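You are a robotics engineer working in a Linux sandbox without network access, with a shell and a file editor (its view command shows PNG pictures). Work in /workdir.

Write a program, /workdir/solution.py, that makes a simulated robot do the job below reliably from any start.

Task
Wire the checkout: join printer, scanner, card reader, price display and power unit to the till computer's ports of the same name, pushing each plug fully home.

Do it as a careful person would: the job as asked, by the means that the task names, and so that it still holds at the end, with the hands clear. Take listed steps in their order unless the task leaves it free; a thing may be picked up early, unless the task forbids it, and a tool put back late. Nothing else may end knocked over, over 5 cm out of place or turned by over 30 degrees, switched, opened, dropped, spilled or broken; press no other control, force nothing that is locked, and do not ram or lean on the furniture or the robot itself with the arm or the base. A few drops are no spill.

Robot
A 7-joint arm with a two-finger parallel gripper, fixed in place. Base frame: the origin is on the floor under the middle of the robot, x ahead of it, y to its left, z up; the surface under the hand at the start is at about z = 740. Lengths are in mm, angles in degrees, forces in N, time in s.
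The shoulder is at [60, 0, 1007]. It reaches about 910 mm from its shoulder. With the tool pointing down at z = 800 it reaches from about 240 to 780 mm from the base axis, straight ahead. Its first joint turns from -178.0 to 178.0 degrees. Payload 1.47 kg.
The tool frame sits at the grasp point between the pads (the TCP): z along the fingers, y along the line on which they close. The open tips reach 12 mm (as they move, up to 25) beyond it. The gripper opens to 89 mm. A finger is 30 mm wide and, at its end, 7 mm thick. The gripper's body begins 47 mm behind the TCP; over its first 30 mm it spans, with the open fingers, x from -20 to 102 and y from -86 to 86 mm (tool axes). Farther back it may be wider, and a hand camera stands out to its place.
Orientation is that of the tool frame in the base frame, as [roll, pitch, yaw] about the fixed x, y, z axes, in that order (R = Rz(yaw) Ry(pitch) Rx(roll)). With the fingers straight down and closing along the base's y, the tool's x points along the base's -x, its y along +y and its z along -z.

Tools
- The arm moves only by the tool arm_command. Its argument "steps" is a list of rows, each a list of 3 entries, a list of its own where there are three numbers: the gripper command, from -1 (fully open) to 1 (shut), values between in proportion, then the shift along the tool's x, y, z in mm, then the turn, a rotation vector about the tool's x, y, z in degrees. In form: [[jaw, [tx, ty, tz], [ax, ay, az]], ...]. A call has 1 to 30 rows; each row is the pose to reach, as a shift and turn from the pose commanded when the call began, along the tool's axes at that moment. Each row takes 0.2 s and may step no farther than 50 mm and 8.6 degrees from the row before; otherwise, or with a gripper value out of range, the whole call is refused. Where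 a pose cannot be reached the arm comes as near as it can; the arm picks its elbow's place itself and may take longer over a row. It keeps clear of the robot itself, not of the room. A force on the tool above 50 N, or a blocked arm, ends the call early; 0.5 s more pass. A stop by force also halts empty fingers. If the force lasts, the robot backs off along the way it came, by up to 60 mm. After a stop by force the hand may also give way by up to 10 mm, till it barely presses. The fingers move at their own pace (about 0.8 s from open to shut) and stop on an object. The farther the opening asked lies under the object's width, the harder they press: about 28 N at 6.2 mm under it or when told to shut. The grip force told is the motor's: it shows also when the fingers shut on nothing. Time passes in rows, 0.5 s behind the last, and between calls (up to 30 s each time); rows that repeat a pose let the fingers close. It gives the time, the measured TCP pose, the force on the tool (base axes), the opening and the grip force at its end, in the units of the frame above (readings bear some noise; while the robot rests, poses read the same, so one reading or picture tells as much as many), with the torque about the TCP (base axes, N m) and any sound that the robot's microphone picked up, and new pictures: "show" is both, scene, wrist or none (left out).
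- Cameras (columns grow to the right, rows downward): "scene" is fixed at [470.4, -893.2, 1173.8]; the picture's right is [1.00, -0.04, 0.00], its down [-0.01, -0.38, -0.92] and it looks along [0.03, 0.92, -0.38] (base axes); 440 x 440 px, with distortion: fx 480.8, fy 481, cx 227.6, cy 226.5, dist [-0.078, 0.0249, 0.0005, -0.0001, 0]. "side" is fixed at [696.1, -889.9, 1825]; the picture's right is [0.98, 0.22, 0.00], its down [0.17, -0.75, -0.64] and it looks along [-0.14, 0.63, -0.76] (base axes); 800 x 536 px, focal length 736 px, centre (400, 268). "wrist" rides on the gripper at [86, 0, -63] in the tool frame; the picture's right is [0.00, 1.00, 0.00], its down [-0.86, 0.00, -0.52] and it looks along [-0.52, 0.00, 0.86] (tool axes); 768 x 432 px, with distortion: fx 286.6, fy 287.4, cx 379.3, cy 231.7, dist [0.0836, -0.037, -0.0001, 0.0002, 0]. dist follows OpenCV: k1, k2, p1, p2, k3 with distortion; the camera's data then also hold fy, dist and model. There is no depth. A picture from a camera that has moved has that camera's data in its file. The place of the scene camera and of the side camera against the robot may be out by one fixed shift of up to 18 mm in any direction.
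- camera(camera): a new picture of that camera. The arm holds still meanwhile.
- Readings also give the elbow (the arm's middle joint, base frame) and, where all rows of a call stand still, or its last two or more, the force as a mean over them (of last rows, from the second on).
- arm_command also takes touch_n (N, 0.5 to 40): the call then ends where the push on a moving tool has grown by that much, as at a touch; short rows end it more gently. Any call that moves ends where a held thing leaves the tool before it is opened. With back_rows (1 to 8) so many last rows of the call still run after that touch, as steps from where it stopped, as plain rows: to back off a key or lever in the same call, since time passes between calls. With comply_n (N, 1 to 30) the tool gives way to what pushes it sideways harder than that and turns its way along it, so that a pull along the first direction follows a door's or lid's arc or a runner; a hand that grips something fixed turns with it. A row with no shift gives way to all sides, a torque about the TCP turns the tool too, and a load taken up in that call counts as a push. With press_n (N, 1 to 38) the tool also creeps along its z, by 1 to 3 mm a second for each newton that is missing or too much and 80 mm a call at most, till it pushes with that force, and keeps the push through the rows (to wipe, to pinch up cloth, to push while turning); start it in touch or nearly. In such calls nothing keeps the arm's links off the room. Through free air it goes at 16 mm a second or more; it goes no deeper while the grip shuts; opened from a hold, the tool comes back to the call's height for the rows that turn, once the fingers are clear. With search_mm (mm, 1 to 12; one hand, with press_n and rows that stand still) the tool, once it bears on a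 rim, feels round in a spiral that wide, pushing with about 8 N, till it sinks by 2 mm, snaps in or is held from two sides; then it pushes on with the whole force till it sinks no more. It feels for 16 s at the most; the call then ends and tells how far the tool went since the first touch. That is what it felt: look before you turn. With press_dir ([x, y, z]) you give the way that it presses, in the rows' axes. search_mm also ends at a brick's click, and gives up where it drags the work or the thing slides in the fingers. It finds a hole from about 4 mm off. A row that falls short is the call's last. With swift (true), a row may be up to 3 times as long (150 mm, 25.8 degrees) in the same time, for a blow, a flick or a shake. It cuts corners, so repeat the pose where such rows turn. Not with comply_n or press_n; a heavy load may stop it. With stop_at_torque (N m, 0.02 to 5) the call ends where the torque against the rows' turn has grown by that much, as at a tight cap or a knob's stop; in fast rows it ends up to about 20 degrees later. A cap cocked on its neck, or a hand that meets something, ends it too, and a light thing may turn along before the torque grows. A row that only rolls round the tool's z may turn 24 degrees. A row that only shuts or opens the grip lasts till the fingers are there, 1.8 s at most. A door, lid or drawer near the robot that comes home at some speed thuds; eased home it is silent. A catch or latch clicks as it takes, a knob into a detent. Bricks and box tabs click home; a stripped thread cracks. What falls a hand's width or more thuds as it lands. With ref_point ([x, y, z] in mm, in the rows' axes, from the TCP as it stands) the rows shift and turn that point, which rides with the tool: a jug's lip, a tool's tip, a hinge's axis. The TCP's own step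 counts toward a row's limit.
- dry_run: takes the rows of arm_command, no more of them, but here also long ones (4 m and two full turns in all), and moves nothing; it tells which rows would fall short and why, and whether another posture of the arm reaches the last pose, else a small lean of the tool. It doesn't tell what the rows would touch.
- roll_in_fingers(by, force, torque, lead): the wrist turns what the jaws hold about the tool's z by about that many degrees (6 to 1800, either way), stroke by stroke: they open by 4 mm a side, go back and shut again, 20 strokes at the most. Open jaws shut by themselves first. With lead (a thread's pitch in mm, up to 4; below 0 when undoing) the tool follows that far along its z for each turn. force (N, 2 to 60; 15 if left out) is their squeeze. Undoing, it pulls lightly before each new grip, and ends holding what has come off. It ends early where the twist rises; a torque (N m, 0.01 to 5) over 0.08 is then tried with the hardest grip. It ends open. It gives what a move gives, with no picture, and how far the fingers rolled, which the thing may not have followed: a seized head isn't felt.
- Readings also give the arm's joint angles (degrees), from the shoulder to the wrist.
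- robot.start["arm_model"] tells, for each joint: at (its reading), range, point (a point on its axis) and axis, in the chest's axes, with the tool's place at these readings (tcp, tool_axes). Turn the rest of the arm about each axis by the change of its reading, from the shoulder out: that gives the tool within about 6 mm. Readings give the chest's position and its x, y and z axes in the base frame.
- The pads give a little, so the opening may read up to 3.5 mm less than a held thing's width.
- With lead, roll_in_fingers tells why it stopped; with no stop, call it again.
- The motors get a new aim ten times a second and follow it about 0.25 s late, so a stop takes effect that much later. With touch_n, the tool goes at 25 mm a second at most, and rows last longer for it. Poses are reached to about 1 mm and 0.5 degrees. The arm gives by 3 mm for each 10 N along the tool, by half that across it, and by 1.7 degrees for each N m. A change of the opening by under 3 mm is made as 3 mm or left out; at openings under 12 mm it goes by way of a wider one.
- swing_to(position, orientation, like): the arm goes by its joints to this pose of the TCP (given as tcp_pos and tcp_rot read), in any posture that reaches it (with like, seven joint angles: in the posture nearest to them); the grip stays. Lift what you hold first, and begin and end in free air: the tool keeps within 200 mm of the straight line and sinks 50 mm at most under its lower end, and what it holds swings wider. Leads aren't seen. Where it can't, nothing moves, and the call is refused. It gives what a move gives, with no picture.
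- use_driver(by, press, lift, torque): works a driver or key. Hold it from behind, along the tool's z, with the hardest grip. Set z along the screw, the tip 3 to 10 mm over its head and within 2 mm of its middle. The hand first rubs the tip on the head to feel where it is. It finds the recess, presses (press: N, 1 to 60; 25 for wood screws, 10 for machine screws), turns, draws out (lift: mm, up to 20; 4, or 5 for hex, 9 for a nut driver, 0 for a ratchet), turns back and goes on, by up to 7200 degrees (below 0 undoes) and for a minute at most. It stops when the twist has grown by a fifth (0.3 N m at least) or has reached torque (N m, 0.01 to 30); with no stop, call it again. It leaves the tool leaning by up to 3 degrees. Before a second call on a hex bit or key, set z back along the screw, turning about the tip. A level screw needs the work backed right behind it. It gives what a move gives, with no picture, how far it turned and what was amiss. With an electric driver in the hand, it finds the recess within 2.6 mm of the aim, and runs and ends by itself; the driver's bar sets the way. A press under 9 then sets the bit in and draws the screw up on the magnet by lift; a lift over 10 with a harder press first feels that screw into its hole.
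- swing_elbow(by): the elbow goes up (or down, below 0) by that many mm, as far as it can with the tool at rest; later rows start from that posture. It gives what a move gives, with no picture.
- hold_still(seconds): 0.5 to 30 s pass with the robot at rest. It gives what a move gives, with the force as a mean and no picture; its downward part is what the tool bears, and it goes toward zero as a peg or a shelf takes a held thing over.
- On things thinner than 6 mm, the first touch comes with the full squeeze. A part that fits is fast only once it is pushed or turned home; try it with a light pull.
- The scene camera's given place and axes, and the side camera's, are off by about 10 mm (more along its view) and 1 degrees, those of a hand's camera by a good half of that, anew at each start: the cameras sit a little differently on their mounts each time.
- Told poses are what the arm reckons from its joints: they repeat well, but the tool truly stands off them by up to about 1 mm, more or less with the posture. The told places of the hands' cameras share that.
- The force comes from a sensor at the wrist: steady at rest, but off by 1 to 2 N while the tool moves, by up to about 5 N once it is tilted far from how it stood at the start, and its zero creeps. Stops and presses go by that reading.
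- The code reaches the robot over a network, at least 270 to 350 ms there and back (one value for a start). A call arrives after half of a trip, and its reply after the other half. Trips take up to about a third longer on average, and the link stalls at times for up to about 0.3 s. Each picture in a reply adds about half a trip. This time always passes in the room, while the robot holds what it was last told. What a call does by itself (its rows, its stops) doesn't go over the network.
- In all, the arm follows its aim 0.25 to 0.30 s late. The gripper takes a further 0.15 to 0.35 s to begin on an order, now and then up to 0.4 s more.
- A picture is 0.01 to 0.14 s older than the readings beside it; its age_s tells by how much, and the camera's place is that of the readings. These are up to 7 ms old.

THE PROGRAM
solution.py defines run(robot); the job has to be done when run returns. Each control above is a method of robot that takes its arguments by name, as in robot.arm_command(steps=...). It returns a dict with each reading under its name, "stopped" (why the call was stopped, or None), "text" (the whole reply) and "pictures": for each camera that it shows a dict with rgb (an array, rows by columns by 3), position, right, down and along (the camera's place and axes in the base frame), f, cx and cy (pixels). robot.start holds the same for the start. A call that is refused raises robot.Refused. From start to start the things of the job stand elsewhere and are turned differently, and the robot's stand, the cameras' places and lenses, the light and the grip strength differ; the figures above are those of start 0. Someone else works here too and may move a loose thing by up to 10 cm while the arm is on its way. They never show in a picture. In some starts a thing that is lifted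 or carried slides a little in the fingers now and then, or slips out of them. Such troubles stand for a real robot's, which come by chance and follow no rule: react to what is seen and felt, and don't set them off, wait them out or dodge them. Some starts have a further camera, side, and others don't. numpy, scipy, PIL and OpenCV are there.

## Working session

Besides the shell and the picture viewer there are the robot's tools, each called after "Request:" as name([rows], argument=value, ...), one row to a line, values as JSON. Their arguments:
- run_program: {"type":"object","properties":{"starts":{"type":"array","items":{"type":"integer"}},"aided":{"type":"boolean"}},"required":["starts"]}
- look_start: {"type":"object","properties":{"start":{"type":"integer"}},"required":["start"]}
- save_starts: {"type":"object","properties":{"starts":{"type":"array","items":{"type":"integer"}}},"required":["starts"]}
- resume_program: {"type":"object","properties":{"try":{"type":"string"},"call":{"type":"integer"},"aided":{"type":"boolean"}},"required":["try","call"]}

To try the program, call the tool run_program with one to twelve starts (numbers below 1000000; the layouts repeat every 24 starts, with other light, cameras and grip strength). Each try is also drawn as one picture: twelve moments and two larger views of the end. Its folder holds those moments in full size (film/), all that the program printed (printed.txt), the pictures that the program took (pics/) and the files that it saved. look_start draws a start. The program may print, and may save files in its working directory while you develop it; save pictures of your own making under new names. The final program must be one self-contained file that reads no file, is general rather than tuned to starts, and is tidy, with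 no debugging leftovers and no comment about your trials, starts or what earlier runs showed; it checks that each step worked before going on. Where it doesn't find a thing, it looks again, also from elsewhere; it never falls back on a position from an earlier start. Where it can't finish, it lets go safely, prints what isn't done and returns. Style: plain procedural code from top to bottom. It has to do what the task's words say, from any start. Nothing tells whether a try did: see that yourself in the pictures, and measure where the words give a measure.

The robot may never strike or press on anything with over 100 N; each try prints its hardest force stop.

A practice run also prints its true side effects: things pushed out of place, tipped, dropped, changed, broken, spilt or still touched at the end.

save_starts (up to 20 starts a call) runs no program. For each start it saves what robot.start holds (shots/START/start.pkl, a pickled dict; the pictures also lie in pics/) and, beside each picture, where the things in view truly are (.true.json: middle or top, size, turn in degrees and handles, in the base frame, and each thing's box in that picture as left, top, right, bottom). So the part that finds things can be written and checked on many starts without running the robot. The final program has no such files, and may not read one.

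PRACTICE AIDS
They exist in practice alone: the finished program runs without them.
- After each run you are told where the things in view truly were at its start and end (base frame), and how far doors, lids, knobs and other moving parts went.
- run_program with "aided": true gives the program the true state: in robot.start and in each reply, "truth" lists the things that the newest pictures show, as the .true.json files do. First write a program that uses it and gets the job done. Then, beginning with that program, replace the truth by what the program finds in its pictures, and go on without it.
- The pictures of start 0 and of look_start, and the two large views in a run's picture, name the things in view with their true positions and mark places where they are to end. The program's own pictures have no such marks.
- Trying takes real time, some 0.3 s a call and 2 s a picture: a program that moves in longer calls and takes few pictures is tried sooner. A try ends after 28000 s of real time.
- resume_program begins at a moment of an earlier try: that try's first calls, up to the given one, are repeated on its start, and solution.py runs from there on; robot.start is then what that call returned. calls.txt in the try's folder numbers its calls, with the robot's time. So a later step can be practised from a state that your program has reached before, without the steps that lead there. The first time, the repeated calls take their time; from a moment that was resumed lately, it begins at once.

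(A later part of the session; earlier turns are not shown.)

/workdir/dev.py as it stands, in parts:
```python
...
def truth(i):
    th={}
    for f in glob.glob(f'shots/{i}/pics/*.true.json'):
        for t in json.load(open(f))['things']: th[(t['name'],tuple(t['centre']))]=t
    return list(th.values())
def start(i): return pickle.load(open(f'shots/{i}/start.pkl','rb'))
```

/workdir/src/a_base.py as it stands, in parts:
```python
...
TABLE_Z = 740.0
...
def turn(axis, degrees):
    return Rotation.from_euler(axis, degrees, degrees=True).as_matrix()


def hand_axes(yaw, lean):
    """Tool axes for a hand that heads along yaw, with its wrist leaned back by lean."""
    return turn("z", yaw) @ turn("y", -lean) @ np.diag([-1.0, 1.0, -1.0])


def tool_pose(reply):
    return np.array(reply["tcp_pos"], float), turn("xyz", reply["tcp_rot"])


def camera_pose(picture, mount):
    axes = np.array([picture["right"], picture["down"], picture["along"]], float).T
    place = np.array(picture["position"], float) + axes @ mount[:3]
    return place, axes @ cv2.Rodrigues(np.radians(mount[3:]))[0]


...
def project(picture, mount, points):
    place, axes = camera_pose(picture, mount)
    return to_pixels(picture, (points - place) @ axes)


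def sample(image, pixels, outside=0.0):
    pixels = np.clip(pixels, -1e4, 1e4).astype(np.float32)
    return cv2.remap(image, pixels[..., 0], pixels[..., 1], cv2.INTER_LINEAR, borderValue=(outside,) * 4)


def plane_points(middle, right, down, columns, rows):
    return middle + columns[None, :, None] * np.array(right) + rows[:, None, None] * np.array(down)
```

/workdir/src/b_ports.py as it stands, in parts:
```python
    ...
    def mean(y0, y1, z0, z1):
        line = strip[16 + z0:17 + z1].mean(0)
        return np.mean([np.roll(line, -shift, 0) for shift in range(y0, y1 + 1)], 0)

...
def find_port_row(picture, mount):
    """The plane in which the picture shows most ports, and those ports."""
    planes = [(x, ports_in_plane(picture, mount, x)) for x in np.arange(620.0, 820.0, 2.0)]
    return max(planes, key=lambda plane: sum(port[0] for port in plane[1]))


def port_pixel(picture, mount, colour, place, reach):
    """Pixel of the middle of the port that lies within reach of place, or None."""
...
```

View /workdir/tmp/a.png

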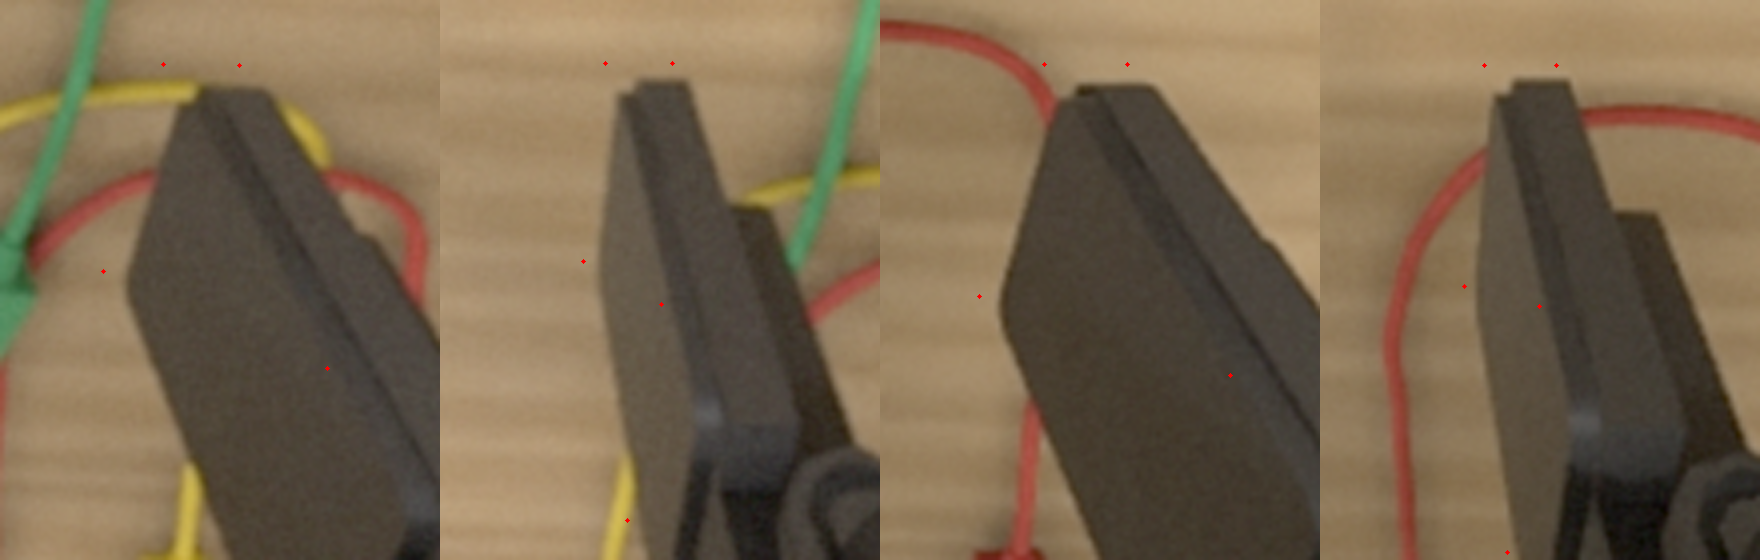

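View /workdir/tmp/b.png

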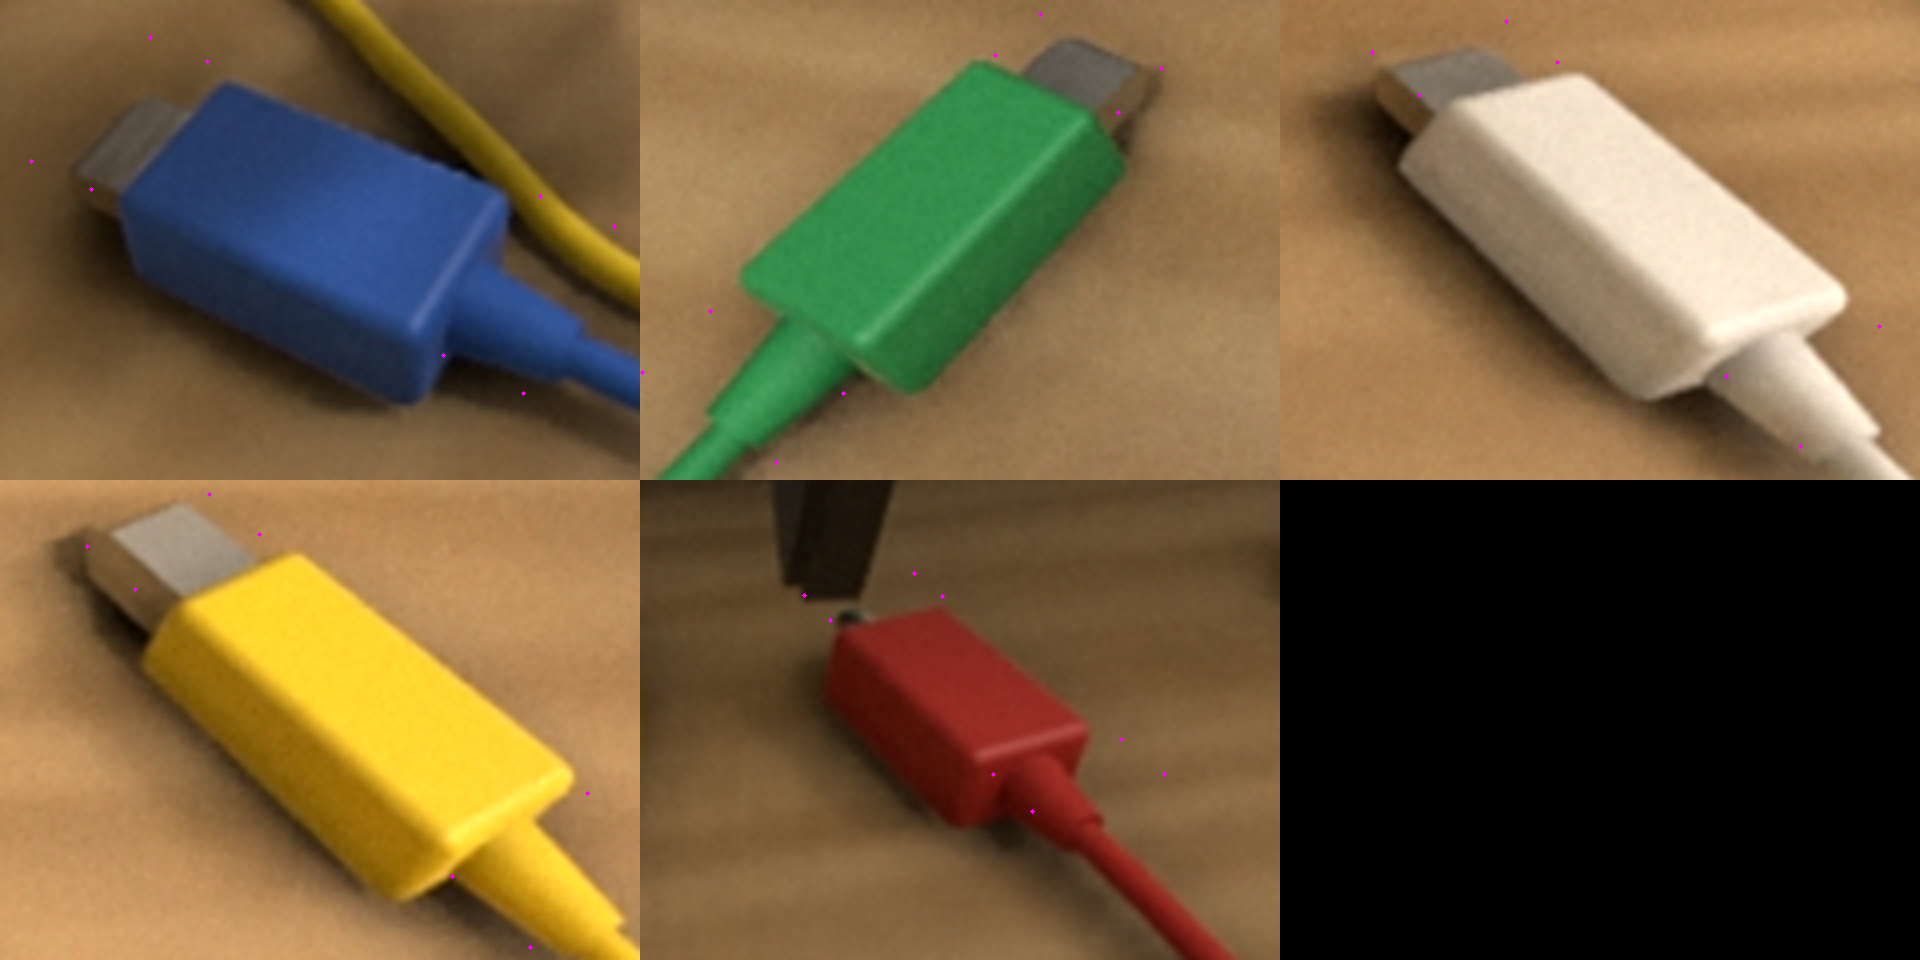

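```bash
cd /workdir; cat > t_col.py <<'EOF'
from dev import start,pickle,glob,truth
for f in sorted(glob.glob('src/[ab]*.py')): exec(open(f).read())
np.set_printoptions(suppress=True,linewidth=200,precision=2)
D={}; T=[]
for s in range(24):
    pic=start(s)['pictures']['wrist']; im=cv2.GaussianBlur(pic['rgb'].astype(np.float32),(0,0),0.8)
    lg=np.log(im+4); f=np.dstack([lg[...,0]-lg[...,1],lg[...,2]-lg[...,1],lg.mean(2)])
    reg=f[40:200,200:570].reshape(-1,3); tab=np.median(reg,0); T.append(np.r_[tab,reg.std(0)])
    for t in truth(s):
        if t['name'].endswith('plug'):
            px=project(pic,np.zeros(6),np.array(t['centre'])+[0,0,5])
            if 30<px[0]<738 and 20<px[1]<270:
                u,v=px.astype(int); w=(f[v-8:v+9,u-8:u+9]-tab).reshape(-1,3)
                d=np.linalg.norm(w[:,:2],axis=1); D.setdefault(t['name'],[]).append(np.median(w[d>np.percentile(d,80)],0))
T=np.array(T); print(T.mean(0),T.min(0),T.max(0))
for k,v in D.items(): v=np.array(v); print(k,len(v),np.median(v,0),np.percentile(v,5,0),np.percentile(v,95,0))
EOF
python3 t_col.py
```

```text
[ 0.24 -0.39  4.73  0.06  0.07  0.12] [ 0.2  -0.44  4.48  0.02  0.03  0.08] [ 0.29 -0.3   5.02  0.13  0.12  0.27]
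blue plug 22 [-0.74  0.98 -0.43] [-0.77  0.96 -0.77] [-0.69  1.   -0.28]
green plug 25 [-1.1  -0.21 -0.43] [-1.14 -0.3  -0.84] [-1.06 -0.19 -0.25]
white plug 18 [-0.2   0.34  0.51] [-0.22  0.29  0.23] [-0.16  0.36  0.77]
yellow plug 20 [-0.04 -1.18 -0.23] [-0.06 -1.47 -0.7 ] [ 0.01 -1.06  0.02]
red plug 8 [ 0.96  0.21 -0.71] [ 0.9   0.19 -0.85] [ 0.98  0.22 -0.59]
```

```bash
cd /workdir; cat > src/c_plugs.py <<'EOF'


BODY = np.array([15.0, 9.5, 6.5])
ROUNDING = 1.4
TINT = {"blue": (-0.74, 0.98), "green": (-1.1, -0.23), "yellow": (-0.04, -1.2), "white": (-0.2, 0.34),
        "red": (0.96, 0.21)}


def log_colour(rgb):
    level = np.log(rgb + 4.0)
    return np.stack([level[..., 0] - level[..., 1], level[..., 2] - level[..., 1], level.mean(-1)], -1)


def table_colour(picture):
    return np.median(log_colour(picture["rgb"][20:220:2, 200:570:2].astype(np.float32)).reshape(-1, 3), 0)


def lead_shares(picture, table):
    """For each lead's colour, how much each pixel looks like it, from 0 to 1."""
    colours = log_colour(cv2.GaussianBlur(picture["rgb"].astype(np.float32), (0, 0), 0.6)) - table
    shares = {}
    for name, tint in TINT.items():
        length = np.hypot(*tint)
        along = (colours[..., 0] * tint[0] + colours[..., 1] * tint[1]) / length
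        aside = np.abs(colours[..., 0] * tint[1] - colours[..., 1] * tint[0]) / length
        if name == "white":
            share = np.clip(along / length * 2.2 - 0.3, 0, 1) * np.clip(2 - along / length / 1.1, 0, 1)
            share *= np.clip(2 - aside / 0.08, 0, 1) * np.clip((colours[..., 2] + 0.75) / 0.35, 0, 1)
        else:
            low = 0.45 if name == "blue" else 0.25
            share = np.clip((along / length - low) / 0.35, 0, 1) * np.clip(2 - aside / (0.25 * np.abs(along) + 0.02), 0, 1)
        shares[name] = share.astype(np.float32)
    return shares


def plug_axes(pose):
    """A plug's pose is x, y, z, yaw, rise of the nose and roll."""
    return turn("ZYX", [pose[3], -pose[4], pose[5]])


def plug_outline(picture, mount, pose):
    """Points on the outline of a plug's body and their outward directions, in the plug's axes."""
    axes = plug_axes(pose)
    eye = (camera_pose(picture, mount)[0] - pose[:3]) @ axes
    core = BODY - ROUNDING
    points, normals = [], []
    for run in range(3):
        a, b = (run + 1) % 3, (run + 2) % 3
        for side_a in (-1, 1):
            for side_b in (-1, 1):
                if (side_a * eye[a] > core[a]) == (side_b * eye[b] > core[b]):
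                    continue
                edge = np.zeros((9 if run < 2 else 5, 3))
                edge[:, run] = np.linspace(-0.88, 0.88, len(edge)) * core[run]
                edge[:, a], edge[:, b] = side_a * core[a], side_b * core[b]
                normal = np.cross(np.eye(3)[run], edge - eye)
                normal /= np.linalg.norm(normal, axis=1, keepdims=True)
                normal *= np.sign(normal[:, [a]] * side_a + normal[:, [b]] * side_b)
                points.append(edge + ROUNDING * normal)
                normals.append(normal)
    points, normals = np.vstack(points), np.vstack(normals)
    rays = (points - eye) / np.linalg.norm(points - eye, axis=1, keepdims=True)
    clear = np.ones(len(points), bool)
    for back, radius in ((17, 5.0), (21, 4.5), (26, 4.0), (31, 3.0), (36, 3.0)):
        clear &= np.linalg.norm(np.cross(rays, np.array([-back, 0, 0]) - eye), axis=1) > radius
    return points[clear], normals[clear]


def outline_marks(picture, mount, share, pose, reach):
    """Where the picture shows the plug's outline, searched within reach pixels of the expected one."""
    points, normals = plug_outline(picture, mount, pose)
    axes = plug_axes(pose)
    pixels = project(picture, mount, pose[:3] + points @ axes.T)
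    outward = project(picture, mount, pose[:3] + (points + 0.1 * normals) @ axes.T) - pixels
    outward /= np.linalg.norm(outward, axis=1, keepdims=True)
    steps = np.arange(-reach - 3, reach + 3.1, 0.25)
    probes = pixels[:, None] + steps[None, :, None] * outward[:, None]
    inside = cv2.blur(sample(share, probes), (7, 1))
    drop = inside[:, :-16] - inside[:, 16:]
    colours = cv2.GaussianBlur(sample(picture["rgb"].astype(np.float32), probes), (0, 1), 2.5)
    slope = np.linalg.norm(np.gradient(colours, axis=1), axis=2)[:, 8:-8]
    steps = steps[8:-8]
    merit = np.maximum(drop, 0) * slope * (1 - 0.4 * (steps / (reach + 1)) ** 2)
    best = np.clip(np.argmax(merit, 1), 1, len(steps) - 2)
    found = drop[np.arange(len(best)), best] > 0.3
    marks = pixels + steps[best, None] * outward
    return points[found], outward[found], marks[found], len(points)


def fit_plug(views, mount, guess, spread, reaches):
    """Refines a plug's pose on (picture, share) views; also gives the part of its outline that was seen."""
    pose = np.array(guess, float)
    for reach in reaches:
        marks = [outline_marks(picture, mount, share, pose, reach) for picture, share in views]

        def misses(trial):
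            axes = plug_axes(trial)
            return np.concatenate([((project(picture, mount, trial[:3] + points @ axes.T) - seen) * outward).sum(1)
                                   for (picture, _), (points, outward, seen, _) in zip(views, marks)])

        def cost(trial):
            miss = misses(trial)
            scale = 0.3 + 0.15 * reach
            return np.r_[np.sign(miss) * scale * np.sqrt(np.log1p((miss / scale) ** 2)), (trial - guess) / spread]

        pose = least_squares(cost, pose, diff_step=None, x_scale=1.0, max_nfev=12).x
    return pose, np.sum(np.abs(misses(pose)) < 1.0) / sum(mark[3] for mark in marks)
EOF
cat > t_fit.py <<'EOF'
from dev import start,pickle,glob
import time
for f in sorted(glob.glob('src/[abc]*.py')): exec(open(f).read())
np.set_printoptions(suppress=True,linewidth=200,precision=2)
M=pickle.load(open('tmp/mounts.pkl','rb'))
items=[]
for s in (0,1,4,5):
  L=pickle.load(open(f'runs/007_start{s}/L.pkl','rb')); tab=table_colour(L[16]['pictures']['wrist'])
  for r in L[17:]:
    if 'wrist' not in r['pictures']: continue
    pic=r['pictures']['wrist']; c,A=camera_pose(pic,M[s]); sh=lead_shares(pic,tab)
    for t in r['truth']:
        if not t['name'].endswith('plug'): continue
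        C=np.array(t['centre']); C[2]=746.5; px=project(pic,M[s],C)
        if not(120<px[0]<650 and 60<px[1]<265) or np.linalg.norm(C-c)>190: continue
        col=t['name'].split()[0]; g=np.r_[C,t['yaw']+90,0,0]
        t0=time.time(); p,q=fit_plug([(pic,sh[col])],M[s],g,np.array([10,10,.1,10,.1,.1]),(8,4,2)); dt=time.time()-t0
        pts,out,mk,n=outline_marks(pic,M[s],sh[col],p,2)
        items.append((s,col,pic,p,pts,out,mk,q,plug_axes(g).T@(p[:3]-C),p[3]-g[3]))
print(len(items),dt)
for col in TINT:
    it=[i for i in items if i[1]==col]
    print(col,len(it),'q',np.percentile([i[7] for i in it],[0,50]),'off',np.mean([i[8] for i in it],0),np.std([i[8] for i in it],0),'yaw',np.std([i[9] for i in it]))
    it=[i for i in it if i[7]>0.6]
    def res(z):
        o=[]
        for k,(s,_,pic,p,pts,out,mk,*_r) in enumerate(it):
            p=p+np.r_[z[4+3*k:6+3*k],z[2],z[6+3*k],0,0]; sg=np.sign(pts)*np.minimum(1,np.abs(pts)/(BODY-ROUNDING))
            P=pts+sg*z[:3]; P=P+z[3]*np.clip((np.abs(pts)-(BODY-ROUNDING)),0,9)*np.sign(pts)/ROUNDING
            o.append(((project(pic,M[s],p[:3]+P@plug_axes(p).T)-mk)*out).sum(1))
        return np.concatenate(o+[[z[3]*30]])
    r=least_squares(res,np.zeros(4+3*len(it)),loss='cauchy',f_scale=0.5); print('   dims',BODY+r.x[:3],np.median(np.abs(r.fun)))
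EOF
python3 t_fit.py
```

```text
60 0.02101874351501465
blue 8 q [0.7  0.82] off [ 1.46 -0.04 -0.  ] [1.25 1.03 0.  ] yaw 0.531086091358408
   dims [15.67  9.39  6.29] 0.14785787035222306
green 20 q [0.71 0.81] off [1.93 0.15 0.  ] [0.74 1.79 0.01] yaw 0.9685183297255398
   dims [15.45  9.11  6.  ] 0.18218169178417218
yellow 11 q [0.74 0.82] off [ 0.08 -1.12  0.01] [0.64 1.21 0.01] yaw 0.6160813794034877
   dims [15.85  9.61  6.2 ] 0.14744343350050942
white 13 q [0.64 0.78] off [1.18 0.13 0.01] [1.5  1.45 0.  ] yaw 0.5291781735276552
   dims [15.82  9.56  6.49] 0.13355455829576343
red 8 q [0.6  0.87] off [1.45 0.55 0.  ] [0.37 0.9  0.  ] yaw 1.6135104977860562
   dims [15.78  9.47  6.24] 0.16983990583542508
```

```bash
cd /workdir; sed -i 's/^BODY = .*/BODY = np.array([15.8, 9.5, 6.4])/; s/^ROUNDING = .*/ROUNDING = 1.5/; s/, diff_step=None, x_scale=1.0//' src/c_plugs.py
sed -i 's/^PORT_Z = .*/PORT_Z = 771.0/' src/a_base.py
cat >> src/c_plugs.py <<'EOF'


def plug_likeness(picture, mount, share, pose):
    """How well the colour fills a plug's body and its strain relief at this pose, and ends there."""
    axes = plug_axes(pose)
    body = np.array([[x, y, 6.0] for x in (-12, -6, 0, 6, 12) for y in (-6.5, 0, 6.5)])
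    relief = np.array([[x, 0, 1.0] for x in (-20, -23, -26, -29, -32)])
    points, normals = plug_outline(picture, mount, pose)
    inside, behind, around = (sample(share, project(picture, mount, pose[:3] + part @ axes.T)[None]).mean()
                              for part in (body, relief, points + 3.0 * normals))
    return inside + 0.4 * behind - around


def plugs_on_table(picture, mount, share, low, high):
    """Plugs of one colour that lie between the corners low and high, as (quality, pose), best first."""
    xs, ys = np.arange(low[0], high[0]), np.arange(low[1], high[1])
    pixels = project(picture, mount, plane_points(np.array([0, 0, TABLE_Z + 9]), [0, 1, 0], [1, 0, 0], ys, xs))
    disc = cv2.getStructuringElement(cv2.MORPH_ELLIPSE, (19, 19)).astype(np.float32)
    filled = cv2.GaussianBlur(cv2.filter2D(sample(share, pixels), -1, disc / disc.sum()), (0, 0), 4)
    peaks = np.argwhere((filled > 0.45) & (filled == cv2.dilate(filled, np.ones((17, 17)))))
    plugs = []
    for row, column in sorted(peaks, key=lambda peak: -filled[tuple(peak)])[:10]:
        guesses = [np.array([xs[row] + np.cos(yaw) * ahead, ys[column] + np.sin(yaw) * ahead, LYING_Z, np.degrees(yaw), 0, 0])
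                   for yaw in np.radians(np.arange(-180, 180, 12)) for ahead in (0, 4)]
        guess = max(guesses, key=lambda pose: plug_likeness(picture, mount, share, pose))
        pose, seen = fit_plug([(picture, share)], mount, guess, np.array([6, 6, 0.3, 12, 1, 1]), (5, 3, 2))
        likeness = plug_likeness(picture, mount, share, pose)
        if seen > 0.4 and likeness > 0.65:
            plugs.append((seen + likeness, pose))
    plugs.sort(key=lambda plug: -plug[0])
    return [plug for i, plug in enumerate(plugs)
            if all(np.linalg.norm(plug[1][:2] - better[1][:2]) > 18 for better in plugs[:i])]
EOF
sed -i 's/^ROUNDING = .*/ROUNDING = 1.5\nLYING_Z = TABLE_Z + 6.5/' src/c_plugs.py
cat > t_find.py <<'EOF'
from dev import start,pickle,glob,truth
import time
for f in sorted(glob.glob('src/[abc]*.py')): exec(open(f).read())
np.set_printoptions(suppress=True,linewidth=200,precision=1)
M=pickle.load(open('tmp/mounts.pkl','rb'))
for s in (0,1,4,5):
    L=pickle.load(open(f'runs/007_start{s}/L.pkl','rb')); pic=L[16]['pictures']['wrist']; tab=table_colour(pic); sh=lead_shares(pic,tab)
    t0=time.time(); o=''
    for col in TINT:
        T=[t for t in truth(s) if t['name']==col+' plug']
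        for q,p in plugs_on_table(pic,M[s],sh[col],(250,-650),(705,650)):
            t=min(T,key=lambda t:np.linalg.norm(p[:2]-t['centre'][:2]))
            o+=' %s%.2f(%.0f,%.0f,%.0f)'%(col[0],q,*(p[:2]-t['centre'][:2]),p[3]-90-t['yaw'])
    print(s,round(time.time()-t0,1),o)
EOF
python3 t_find.py
```

```text
0 1.4  b2.30(0,2,-0) b2.26(1,2,-1) g2.38(1,1,0) g2.27(0,1,-3) y2.34(-1,1,-0) y2.25(-1,2,0) r2.39(1,1,-1) r2.34(0,2,2)
1 1.2  b2.33(3,-1,0) b2.27(3,-1,-1) g2.39(2,-1,-1) g2.12(1,-3,-6) y2.37(1,-2,0) y2.37(1,-1,3) w2.15(1,-3,-0) w1.96(3,-4,-2) w1.23(55,-274,22) r2.38(2,-3,1) r2.36(3,-2,0)
4 1.3  b2.37(1,3,2) b2.34(1,2,2) g2.38(2,1,-0) g1.84(2,1,-4) y2.37(-0,2,1) y2.32(-0,1,-1) r2.35(2,1,-1) r1.79(1,-0,-2)
5 1.7  b2.40(-1,2,0) b1.43(1,-2,-146) g2.40(-0,0,0) g2.32(1,1,-0) g1.40(-161,-377,-170) y2.39(-2,2,0) y2.37(-2,1,-0) y1.33(-138,-676,-82) y1.31(-102,-681,19) w2.34(1,-1,-0) w2.21(0,-1,-2) w1.25(13,-170,55) r2.40(-1,2,1) r2.39(-0,1,1)
```

```bash
cd /workdir; cat > t_sh.py <<'EOF'
from dev import start,pickle,glob,truth
for f in sorted(glob.glob('src/[abc]*.py')): exec(open(f).read())
COL={'blue':(255,80,0),'green':(0,255,0),'yellow':(0,255,255),'white':(255,255,255),'red':(0,0,255)}
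rows=[]
for s in (0,4):
    L=pickle.load(open(f'runs/007_start{s}/L.pkl','rb')); pic=L[16]['pictures']['wrist']; tab=table_colour(pic); sh=lead_shares(pic,tab)
    v=sum(sh[c][...,None]*np.array(COL[c]) for c in sh)
    rows.append(np.hstack([pic['rgb'][...,::-1],np.clip(v,0,255).astype(np.uint8)]))
cv2.imwrite('tmp/a.png',np.vstack(rows))
EOF
python3 t_sh.py
```

```text
(no output)
```

View /workdir/tmp/a.png

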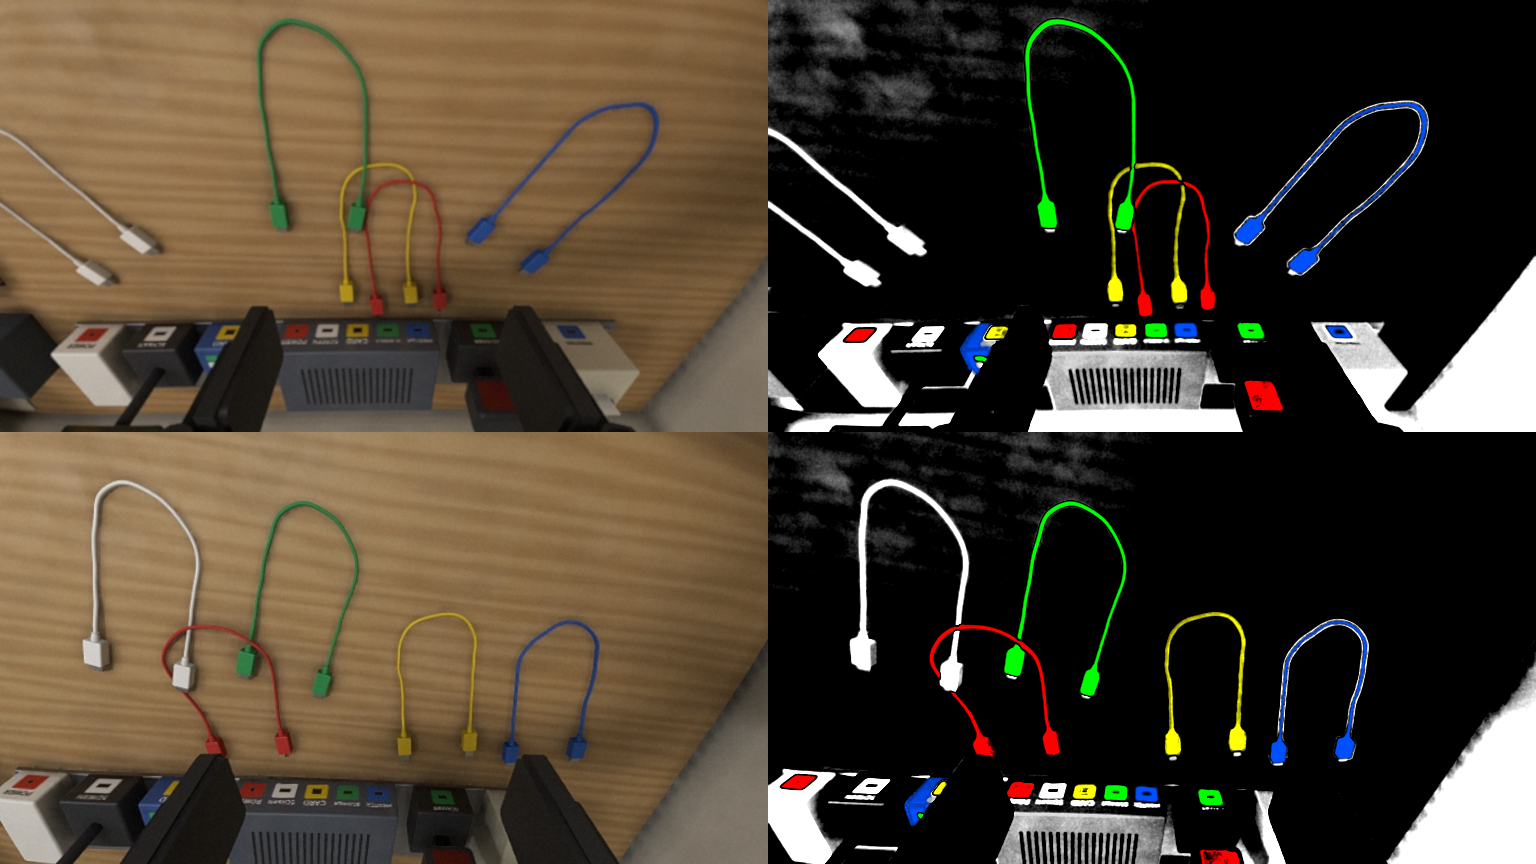

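```bash
cd /workdir; python3 - <<'EOF'
s=open('src/c_plugs.py').read()
s=s.replace("""np.clip((colours[..., 2] + 0.75) / 0.35, 0, 1)
""","""np.clip((colours[..., 2] + 0.6) / 0.3, 0, 1)
            brightest = cv2.dilate(np.where(share > 0.5, colours[..., 2], -9).astype(np.float32), np.ones((25, 25)))
            share *= np.clip((colours[..., 2] - brightest + 0.75) / 0.3, 0, 1)
""")
s=s.replace("""    peaks = np.argwhere((filled > 0.45) & (filled == cv2.dilate(filled, np.ones((17, 17)))))""",
"""    filled[cv2.blur(sample(share, pixels), (51, 51)) > 0.6] = 0
    peaks = np.argwhere((filled > 0.45) & (filled == cv2.dilate(filled, np.ones((17, 17)))))""")
open('src/c_plugs.py','w').write(s)
EOF
cat > src/d_motion.py <<'EOF'


OPEN_MM = 89.0
READY_MM = 32.0
FINGER_TIP = 24.8
FINGER_HALF = 15.0
SAFE_Z = 850.0
ELBOW_ASIDE = np.array([60.0, 72.0, -77.0, 97.0, 82.0, 63.0, 140.0])


def arm_pose(start, angles):
    """Tool place, tool axes and Jacobian at these joint angles."""
    model, chest = start["arm_model"], np.array(start["chest position"])
    rotation, shift, axes, points = np.eye(3), chest, [], []
    for axis, point, change in zip(np.array(model["axis"]), np.array(model["point"]), angles - model["at"]):
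        axes.append(rotation @ axis)
        points.append(rotation @ point + shift)
        joint = cv2.Rodrigues(axis * np.radians(change))[0]
        shift = shift + rotation @ (point - joint @ point)
        rotation = rotation @ joint
    place = rotation @ model["tcp"] + shift
    jacobian = np.vstack([np.cross(axes, place - np.array(points)).T, 300 * np.transpose(axes)])
    return place, rotation @ np.transpose(model["tool_axes"]), jacobian


def joint_angles(start, pose, side):
    """Joint angles for a tool pose with the elbow to the left (side 1) or right (-1), or None."""
    angles = ELBOW_ASIDE * [side, 1, side, 1, side, 1, side]
    angles[0] += np.degrees(np.arctan2(pose[0][1], pose[0][0]))
    low, high = (np.array(start["arm_model"]["range"]) + [7, -7]).T
    low[3], low[5], high[1] = 42, 15, 100
    for _ in range(80):
        place, axes, jacobian = arm_pose(start, angles)
        error = np.r_[pose[0] - place, 300 * Rotation.from_matrix(pose[1] @ axes.T).as_rotvec()]
        if np.linalg.norm(error) < 0.5:
            return angles
        error *= min(1, 40 / np.linalg.norm(error))
        for _ in range(2):
            change = np.degrees(jacobian.T @ np.linalg.solve(jacobian @ jacobian.T + 100 * np.eye(6), error))
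            jacobian = jacobian * ~((angles + change < low) | (angles + change > high))
        angles = np.clip(angles + change, low, high)
    return None


def side_for(work, poses):
    """The elbow side from which all these poses are reached, the present one if it will do, or None."""
    for side in (work["side"], -work["side"]):
        if all(joint_angles(work["robot"].start, pose, side) is not None for pose in poses):
            return side
    return None


def hand_ahead(axes, opening):
    """How far the hand stands out from the TCP along the base's x."""
    half = opening / 2
    corners = [(x, side * y, z) for side in (-1, 1) for x, y, z in (
        (-15, half + 9, 25), (15, half + 9, 25), (-15, half + 14, 8), (-15, half + 22, -15), (-16, half + 38, -42),
        (16, half + 38, -42), (-22, 62, -77), (22, 62, -77), (-62, 30, -120), (105, 22, -60))]
    return (np.array(corners) @ axes[0]).max()


def note_reply(work, reply):
    work["reply"] = reply
    work["heard"] += [line[6:].strip() for line in reply["text"].splitlines() if line.startswith("heard:")]
    return reply


def move(work, poses, opening=None, pace=35.0, pause=0, **options):
    """Goes through the poses in straight lines, at most pace mm a row; gives the last reply."""
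    if opening is not None:
        work["opening"] = opening
    jaw = 1 - 2 * work["opening"] / OPEN_MM
    path = [work["aim"]]
    for place, axes in poses:
        from_place, from_axes = path[-1]
        swing = Rotation.from_matrix(from_axes.T @ axes).as_rotvec()
        count = int(max(1, np.ceil(np.linalg.norm(place - from_place) / pace - 1e-6),
                        np.ceil(np.degrees(np.linalg.norm(swing)) / 6)))
        path += [(from_place + (place - from_place) * part, from_axes @ cv2.Rodrigues(swing * part)[0])
                 for part in np.arange(1, count + 1) / count]
    path = path[1:] + path[-1:] * pause
    show = options.pop("show", None)
    while path:
        rows, path = path[:30], path[30:]
        place, axes = work["aim"]
        steps = [[jaw, (axes.T @ (p - place)).tolist(), Rotation.from_matrix(axes.T @ a).as_rotvec(degrees=True).tolist()]
                 for p, a in rows]
        shown = {"show": show} if show and not path else {}
        reply = note_reply(work, work["robot"].arm_command(steps=steps, **options, **shown))
        work["aim"] = rows[-1]
        if reply["stopped"] or "press_n" in options:
            work["aim"] = tool_pose(reply)
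            break
    return reply


def shifted(pose, x=0.0, y=0.0, z=0.0):
    return pose[0] + [x, y, z], pose[1]


def is_at(work, pose, tolerance=4.0):
    place, axes = tool_pose(work["reply"])
    return (np.linalg.norm(place - pose[0]) < tolerance
            and Rotation.from_matrix(axes.T @ pose[1]).magnitude() < np.radians(tolerance))


def raised(pose, height):
    return shifted(pose, z=max(0.0, height - pose[0][2]))


def change_side(work, side, toward):
    """Swings the elbow and wrist over, high above the table and far from the devices."""
    place, axes = work["aim"]
    if place[2] < 940 or place[0] > 520:
        move(work, [raised(work["aim"], SAFE_Z), (np.array([min(place[0], 500), place[1], max(place[2], 960)]), axes)])
    y = np.clip(toward, -250, 250)
    pose = np.array([450, y, 980.0]), hand_axes(np.degrees(np.arctan2(y, 450)) + 20 * side, 5)
    note_reply(work, work["robot"].swing_to(
        position=pose[0].tolist(), orientation=Rotation.from_matrix(pose[1]).as_euler("xyz", degrees=True).tolist(),
        like=joint_angles(work["robot"].start, pose, side).tolist()))
    work["aim"] = tool_pose(work["reply"]) if work["reply"]["stopped"] else pose
    work["side"] = side


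def travel(work, pose, side=None, **options):
    """Takes the empty hand to a pose by way of free air; tells whether it got there."""
    side = side or side_for(work, [pose])
    if side is None:
        return False
    if side != work["side"]:
        change_side(work, side, pose[0][1])
    height = min(SAFE_Z, max(work["aim"][0][2], pose[0][2]) + 0.2 * np.linalg.norm((work["aim"][0] - pose[0])[:2]))
    corners = [raised(work["aim"], height), raised(pose, height), pose]
    move(work, [corner for corner, before in zip(corners, [work["aim"]] + corners)
                if corner is pose or np.linalg.norm(corner[0] - before[0]) > 1], READY_MM, **options)
    return is_at(work, pose)


def view_pose(work, target, yaw, lean, distance, clearance=25.0):
    """Tool pose from which the hand camera looks at target, with the hand clear of the devices."""
    axes = hand_axes(yaw, lean)
    sight = axes @ turn("y", -33) @ [0, 0, 1]
    place = target - distance * sight - axes @ work["camera_in_hand"]
    while place[0] + hand_ahead(axes, READY_MM) > work["face_x"] - clearance:
        place = place - 5 * axes @ turn("y", -45) @ [0, 0, 1] * [1, 1, 0] - [2, 0, 0]
    return place, axes


def look_from(work, pose, side=None):
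    """The hand camera's picture from this pose, or None if the arm doesn't get there."""
    if travel(work, pose, side, show="wrist"):
        return work["reply"]["pictures"]["wrist"]
    return None
EOF
cat > src/e_survey.py <<'EOF'


def behind_fingers(pixel):
    return pixel[1] > 255 and abs(pixel[0] - 380) < 95 + 0.5 * (pixel[1] - 255)


def adjust(sightings, mount, places):
    """Fits the hand camera's seat and the ports' places to (picture, port number, pixel) sightings."""
    by_picture = {}
    for picture, number, pixel in sightings:
        by_picture.setdefault(id(picture), (picture, [], []))[1].append(number)
        by_picture[id(picture)][2].append(pixel)

    def cost(unknown):
        seat, ports = unknown[:6], unknown[6:].reshape(-1, 3)
        misses = [(project(picture, seat, ports[numbers]) - pixels).ravel() for picture, numbers, pixels in by_picture.values()]
        level = (ports - ports.mean(0))[:, [0, 2]].ravel()
        return np.concatenate(misses + [level, seat / 30, (ports - places).ravel() / 100])

    result = least_squares(cost, np.r_[mount, places.ravel()], loss="soft_l1", f_scale=0.5)
    return result.x[:6], result.x[6:].reshape(-1, 3), np.median(np.abs(result.fun[:2 * len(sightings)]))


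def port_pictures(work, aside):
    """Pictures of the row of devices from many directions, with the ports that each shows."""
    seen = []
    for side in (work["side"], -work["side"]):
        wide = np.array([540, -side * (170 + aside), 900.0]), hand_axes(0, 20)
        picture = look_from(work, wide, side)
        x, ports = find_port_row(picture, work["mount"]) if picture else (None, [])
        if len(ports) < 3:
            continue
        work["face_x"] = x
        seen.append((picture, x, ports))
        outer = -side * max(-side * y for _, y, _ in ports)
        inner = -side * (110 + aside)
        for y, yaw, lean, distance in ((outer + side * 50, -10, 25, 190), (inner, -10, 0, 240), (inner, 50, 0, 240),
                                       (inner, 50, 28, 200), (inner, -10, 30, 190), (side * 30, 12, 20, 190)):
            pose = view_pose(work, np.array([x, y, PORT_Z]), side * yaw, lean, distance, 40)
            picture = look_from(work, pose, side) if side_for(work, [pose]) == side else None
            if picture:
                seen.append((picture, *find_port_row(picture, work["mount"])))
    return seen


def find_ports(work):
    """Finds the two ports of each colour and how the hand camera sits; tells whether that worked."""
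    seen = []
    for aside in (0, 90, -70):
        seen += port_pictures(work, aside)
        colours, places, sightings = [], [], []
        for colour in HOLE:
            spots = [(picture, np.array([x, y, PORT_Z])) for picture, x, ports in seen for _, y, name in ports
                     if name == colour and abs(x - work["face_x"]) < 40]
            for _ in range(2):
                groups = [[spot for spot in spots if abs(spot[1][1] - other[1][1]) < 30] for other in spots]
                group = max(groups, key=len, default=[])
                if len(group) >= 2:
                    middle = np.median([place for _, place in group], 0)
                    sightings += [(picture, len(places), project(picture, work["mount"], place)) for picture, place in group]
                    colours.append(colour)
                    places.append(middle)
                    spots = [spot for spot in spots if abs(spot[1][1] - middle[1]) > 70]
        if len(places) < 2 * len(HOLE):
            continue
        mount, places, error = adjust(sightings, work["mount"], np.array(places))
        for reach in (4, 2.5):
            sightings = []
            for picture, _, _ in seen:
                eye = camera_pose(picture, mount)[0]
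                for number, (colour, place) in enumerate(zip(colours, places)):
                    if np.linalg.norm(place - eye) < 380 and not behind_fingers(project(picture, mount, place)):
                        pixel = port_pixel(picture, mount, colour, place, reach)
                        sightings += [] if pixel is None else [(picture, number, pixel)]
            mount, places, error = adjust(sightings, mount, places)
        if error < 0.6 and len({number for _, number, _ in sightings}) == len(places):
            work["mount"], work["face_x"] = mount, places[:, 0].min()
            work["ports"] = [{"colour": colours[i], "place": places[i], "done": False} for i in np.argsort(places[:, 1])]
            return True
    return False


def begin(robot):
    place, axes = tool_pose(robot.start)
    work = {"robot": robot, "reply": robot.start, "aim": (place, axes), "opening": READY_MM, "heard": [],
            "mount": np.zeros(6), "face_x": np.inf, "ports": [],
            "camera_in_hand": axes.T @ (robot.start["pictures"]["wrist"]["position"] - place)}
    change_side(work, 1 if robot.start["joint angles"][6] > 0 else -1, place[1])
    return work
EOF
cat > devlog.py <<'EOF'
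import pickle, numpy as np, time
OUT=open('log.txt','w'); L=[]
def say(*a):
    OUT.write(' '.join(np.array2string(np.round(x,1),suppress_small=True,max_line_width=300) if isinstance(x,np.ndarray) else ('%.2f'%x if isinstance(x,float) else str(x)) for x in a)+'\n'); OUT.flush()
KNOWN=('clock','tcp_pos','tcp_rot','contact_force','moment','grip_width','grasp_force','joint angles','elbow','chest position','chest axes',"joints allow a turn about the tool's z of",'mean force','stops so far','taken')
class Spy:
    def __init__(s,robot): s.r=robot; s.start=robot.start; s.Refused=robot.Refused; s.n=0; s.verbose=False
    def __getattr__(s,name):
        f=getattr(s.r,name)
        def g(**kw):
            r=f(**kw); s.n+=1; L.append((name,kw,r))
            extra=[l[:170] for l in r['text'].split('\n') if l.split(':')[0] not in KNOWN]
            if (extra or s.verbose) and 'tcp_pos' in r: say('  #%d'%s.n,r['tcp_pos'],r['tcp_rot'][1],'F',r['contact_force'],'w',r['grip_width'],*extra)
            return r
        return g
def save(work=None):
    pickle.dump((L,{k:v for k,v in (work or {}).items() if k!='robot'}),open('L.pkl','wb'))
EOF
cat > exp.py <<'EOF'


import sys; sys.path.insert(0,'/workdir')
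from devlog import *
def run(robot):
    robot=Spy(robot); work=begin(robot)
    ok=find_ports(work)
    say(ok,robot.n,work['reply']['clock'],np.round(work['mount'],2).tolist())
    say(np.array([p['place'] for p in work['ports']]).T)
    save(work)
EOF
cat src/[a-e]*.py exp.py > solution.py
```

```text
(no output)
```

Request:
run_program(starts=[0,4])

```text
start 0: the program ran to its end; ended at 106 s after 33 calls; force stops 0; side effects: none; picture: runs/008_start0/film.png
truly, at the start (base frame, mm): blue lead middle [473.0, 233.0, 743.0]; blue plug middle [599.0, 213.0, 746.0], turned -121.0 degrees; blue plug middle [550.0, 131.0, 746.0], turned -121.0 degrees; green lead middle [409.0, -72.0, 743.0]; green plug middle [528.0, -31.0, 747.0], turned -102.0 degrees; green plug middle [526.0, -127.0, 746.0], turned -92.0 degrees; yellow lead middle [538.0, -3.0, 743.0]; yellow plug middle [660.0, 45.0, 746.0], turned -82.0 degrees; yellow plug middle [657.0, -50.0, 746.0], turned -90.0 degrees; white lead middle [491.0, -415.0, 743.0]; white plug middle [563.0, -310.0, 746.0], turned -57.0 degrees; white plug middle [616.0, -390.0, 746.0], turned -57.0 degrees; red lead middle [559.0, 29.0, 744.0]; red plug middle [671.0, 90.0, 746.0], turned -83.0 degrees; red plug middle [684.0, -5.0, 746.0], turned -83.0 degrees; orange gum box middle [508.0, -560.0, 758.0], turned -92.0 degrees
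truly, at the end (base frame, mm): blue lead middle [473.0, 233.0, 743.0]; blue plug middle [599.0, 213.0, 746.0], turned -121.0 degrees; blue plug middle [550.0, 131.0, 746.0], turned -121.0 degrees; green lead middle [409.0, -72.0, 743.0]; green plug middle [528.0, -31.0, 747.0], turned -102.0 degrees; green plug middle [526.0, -127.0, 746.0], turned -92.0 degrees; yellow lead middle [538.0, -3.0, 743.0]; yellow plug middle [660.0, 45.0, 746.0], turned -82.0 degrees; yellow plug middle [657.0, -50.0, 746.0], turned -90.0 degrees; white lead middle [491.0, -415.0, 743.0]; white plug middle [563.0, -310.0, 746.0], turned -57.0 degrees; white plug middle [616.0, -390.0, 746.0], turned -57.0 degrees; red lead middle [559.0, 29.0, 744.0]; red plug middle [671.0, 90.0, 746.0], turned -83.0 degrees; red plug middle [684.0, -5.0, 746.0], turned -83.0 degrees

start 4: the program ran to its end; ended at 55 s after 17 calls; force stops 0; side effects: none; picture: runs/008_start4/film.png
truly, at the start (base frame, mm): blue lead middle [513.0, 227.0, 743.0]; blue plug middle [622.0, 295.0, 746.0], turned -80.0 degrees; blue plug middle [639.0, 201.0, 746.0], turned -80.0 degrees; green lead middle [414.0, -102.0, 743.0]; green plug middle [541.0, -83.0, 746.0], turned -104.0 degrees; green plug middle [518.0, -177.0, 746.0], turned -104.0 degrees; yellow lead middle [511.0, 68.0, 743.0]; yellow plug middle [623.0, 135.0, 746.0], turned -81.0 degrees; yellow plug middle [638.0, 40.0, 746.0], turned -81.0 degrees; white lead middle [416.0, -271.0, 743.0]; white plug middle [542.0, -254.0, 746.0], turned -104.0 degrees; white plug middle [519.0, -347.0, 746.0], turned -104.0 degrees; red lead middle [541.0, -208.0, 745.0]; red plug middle [646.0, -137.0, 746.0], turned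 -81.0 degrees; red plug middle [661.0, -231.0, 746.0], turned -81.0 degrees
truly, at the end (base frame, mm): blue lead middle [513.0, 227.0, 743.0]; blue plug middle [622.0, 295.0, 746.0], turned -80.0 degrees; blue plug middle [639.0, 201.0, 746.0], turned -80.0 degrees; green lead middle [414.0, -102.0, 743.0]; green plug middle [541.0, -83.0, 746.0], turned -104.0 degrees; green plug middle [518.0, -177.0, 746.0], turned -104.0 degrees; yellow lead middle [511.0, 68.0, 743.0]; yellow plug middle [623.0, 135.0, 746.0], turned -81.0 degrees; yellow plug middle [638.0, 40.0, 746.0], turned -81.0 degrees; white lead middle [416.0, -271.0, 743.0]; white plug middle [542.0, -254.0, 746.0], turned -104.0 degrees; white plug middle [519.0, -347.0, 746.0], turned -104.0 degrees; red lead middle [541.0, -208.0, 745.0]; red plug middle [646.0, -137.0, 746.0], turned -81.0 degrees; red plug middle [661.0, -231.0, 746.0], turned -81.0 degrees
```

```bash
cd /workdir; cat runs/008*/log.txt; tail -5 runs/008*/printed.txt
```

```text
True 33 105.50 [-3.26, -6.12, -8.58, -0.23, 0.16, -0.15]
[[ 712.3  712.   712.6  712.6  712.7  712.7  712.4  712.2  712.1  711.9]
 [-420.6 -323.6 -223.2 -125.3  -79.   -33.    13.    59.4  157.8  287.9]
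 [ 770.7  770.5  769.8  770.   769.7  769.6  769.6  769.6  769.5  769.4]]
True 17 54.60 [2.23, -4.31, 11.48, 0.29, 0.17, -0.13]
[[ 713.   713.1  713.3  713.1  713.   712.9  712.7  712.7  712.8  712.9]
 [-470.4 -373.5 -274.1 -175.8 -129.6  -83.6  -37.7    8.2  106.1  236.4]
 [ 771.3  771.2  770.9  771.1  771.1  771.1  771.4  771.4  771.4  771.4]]tail: option used in invalid context -- 5
```

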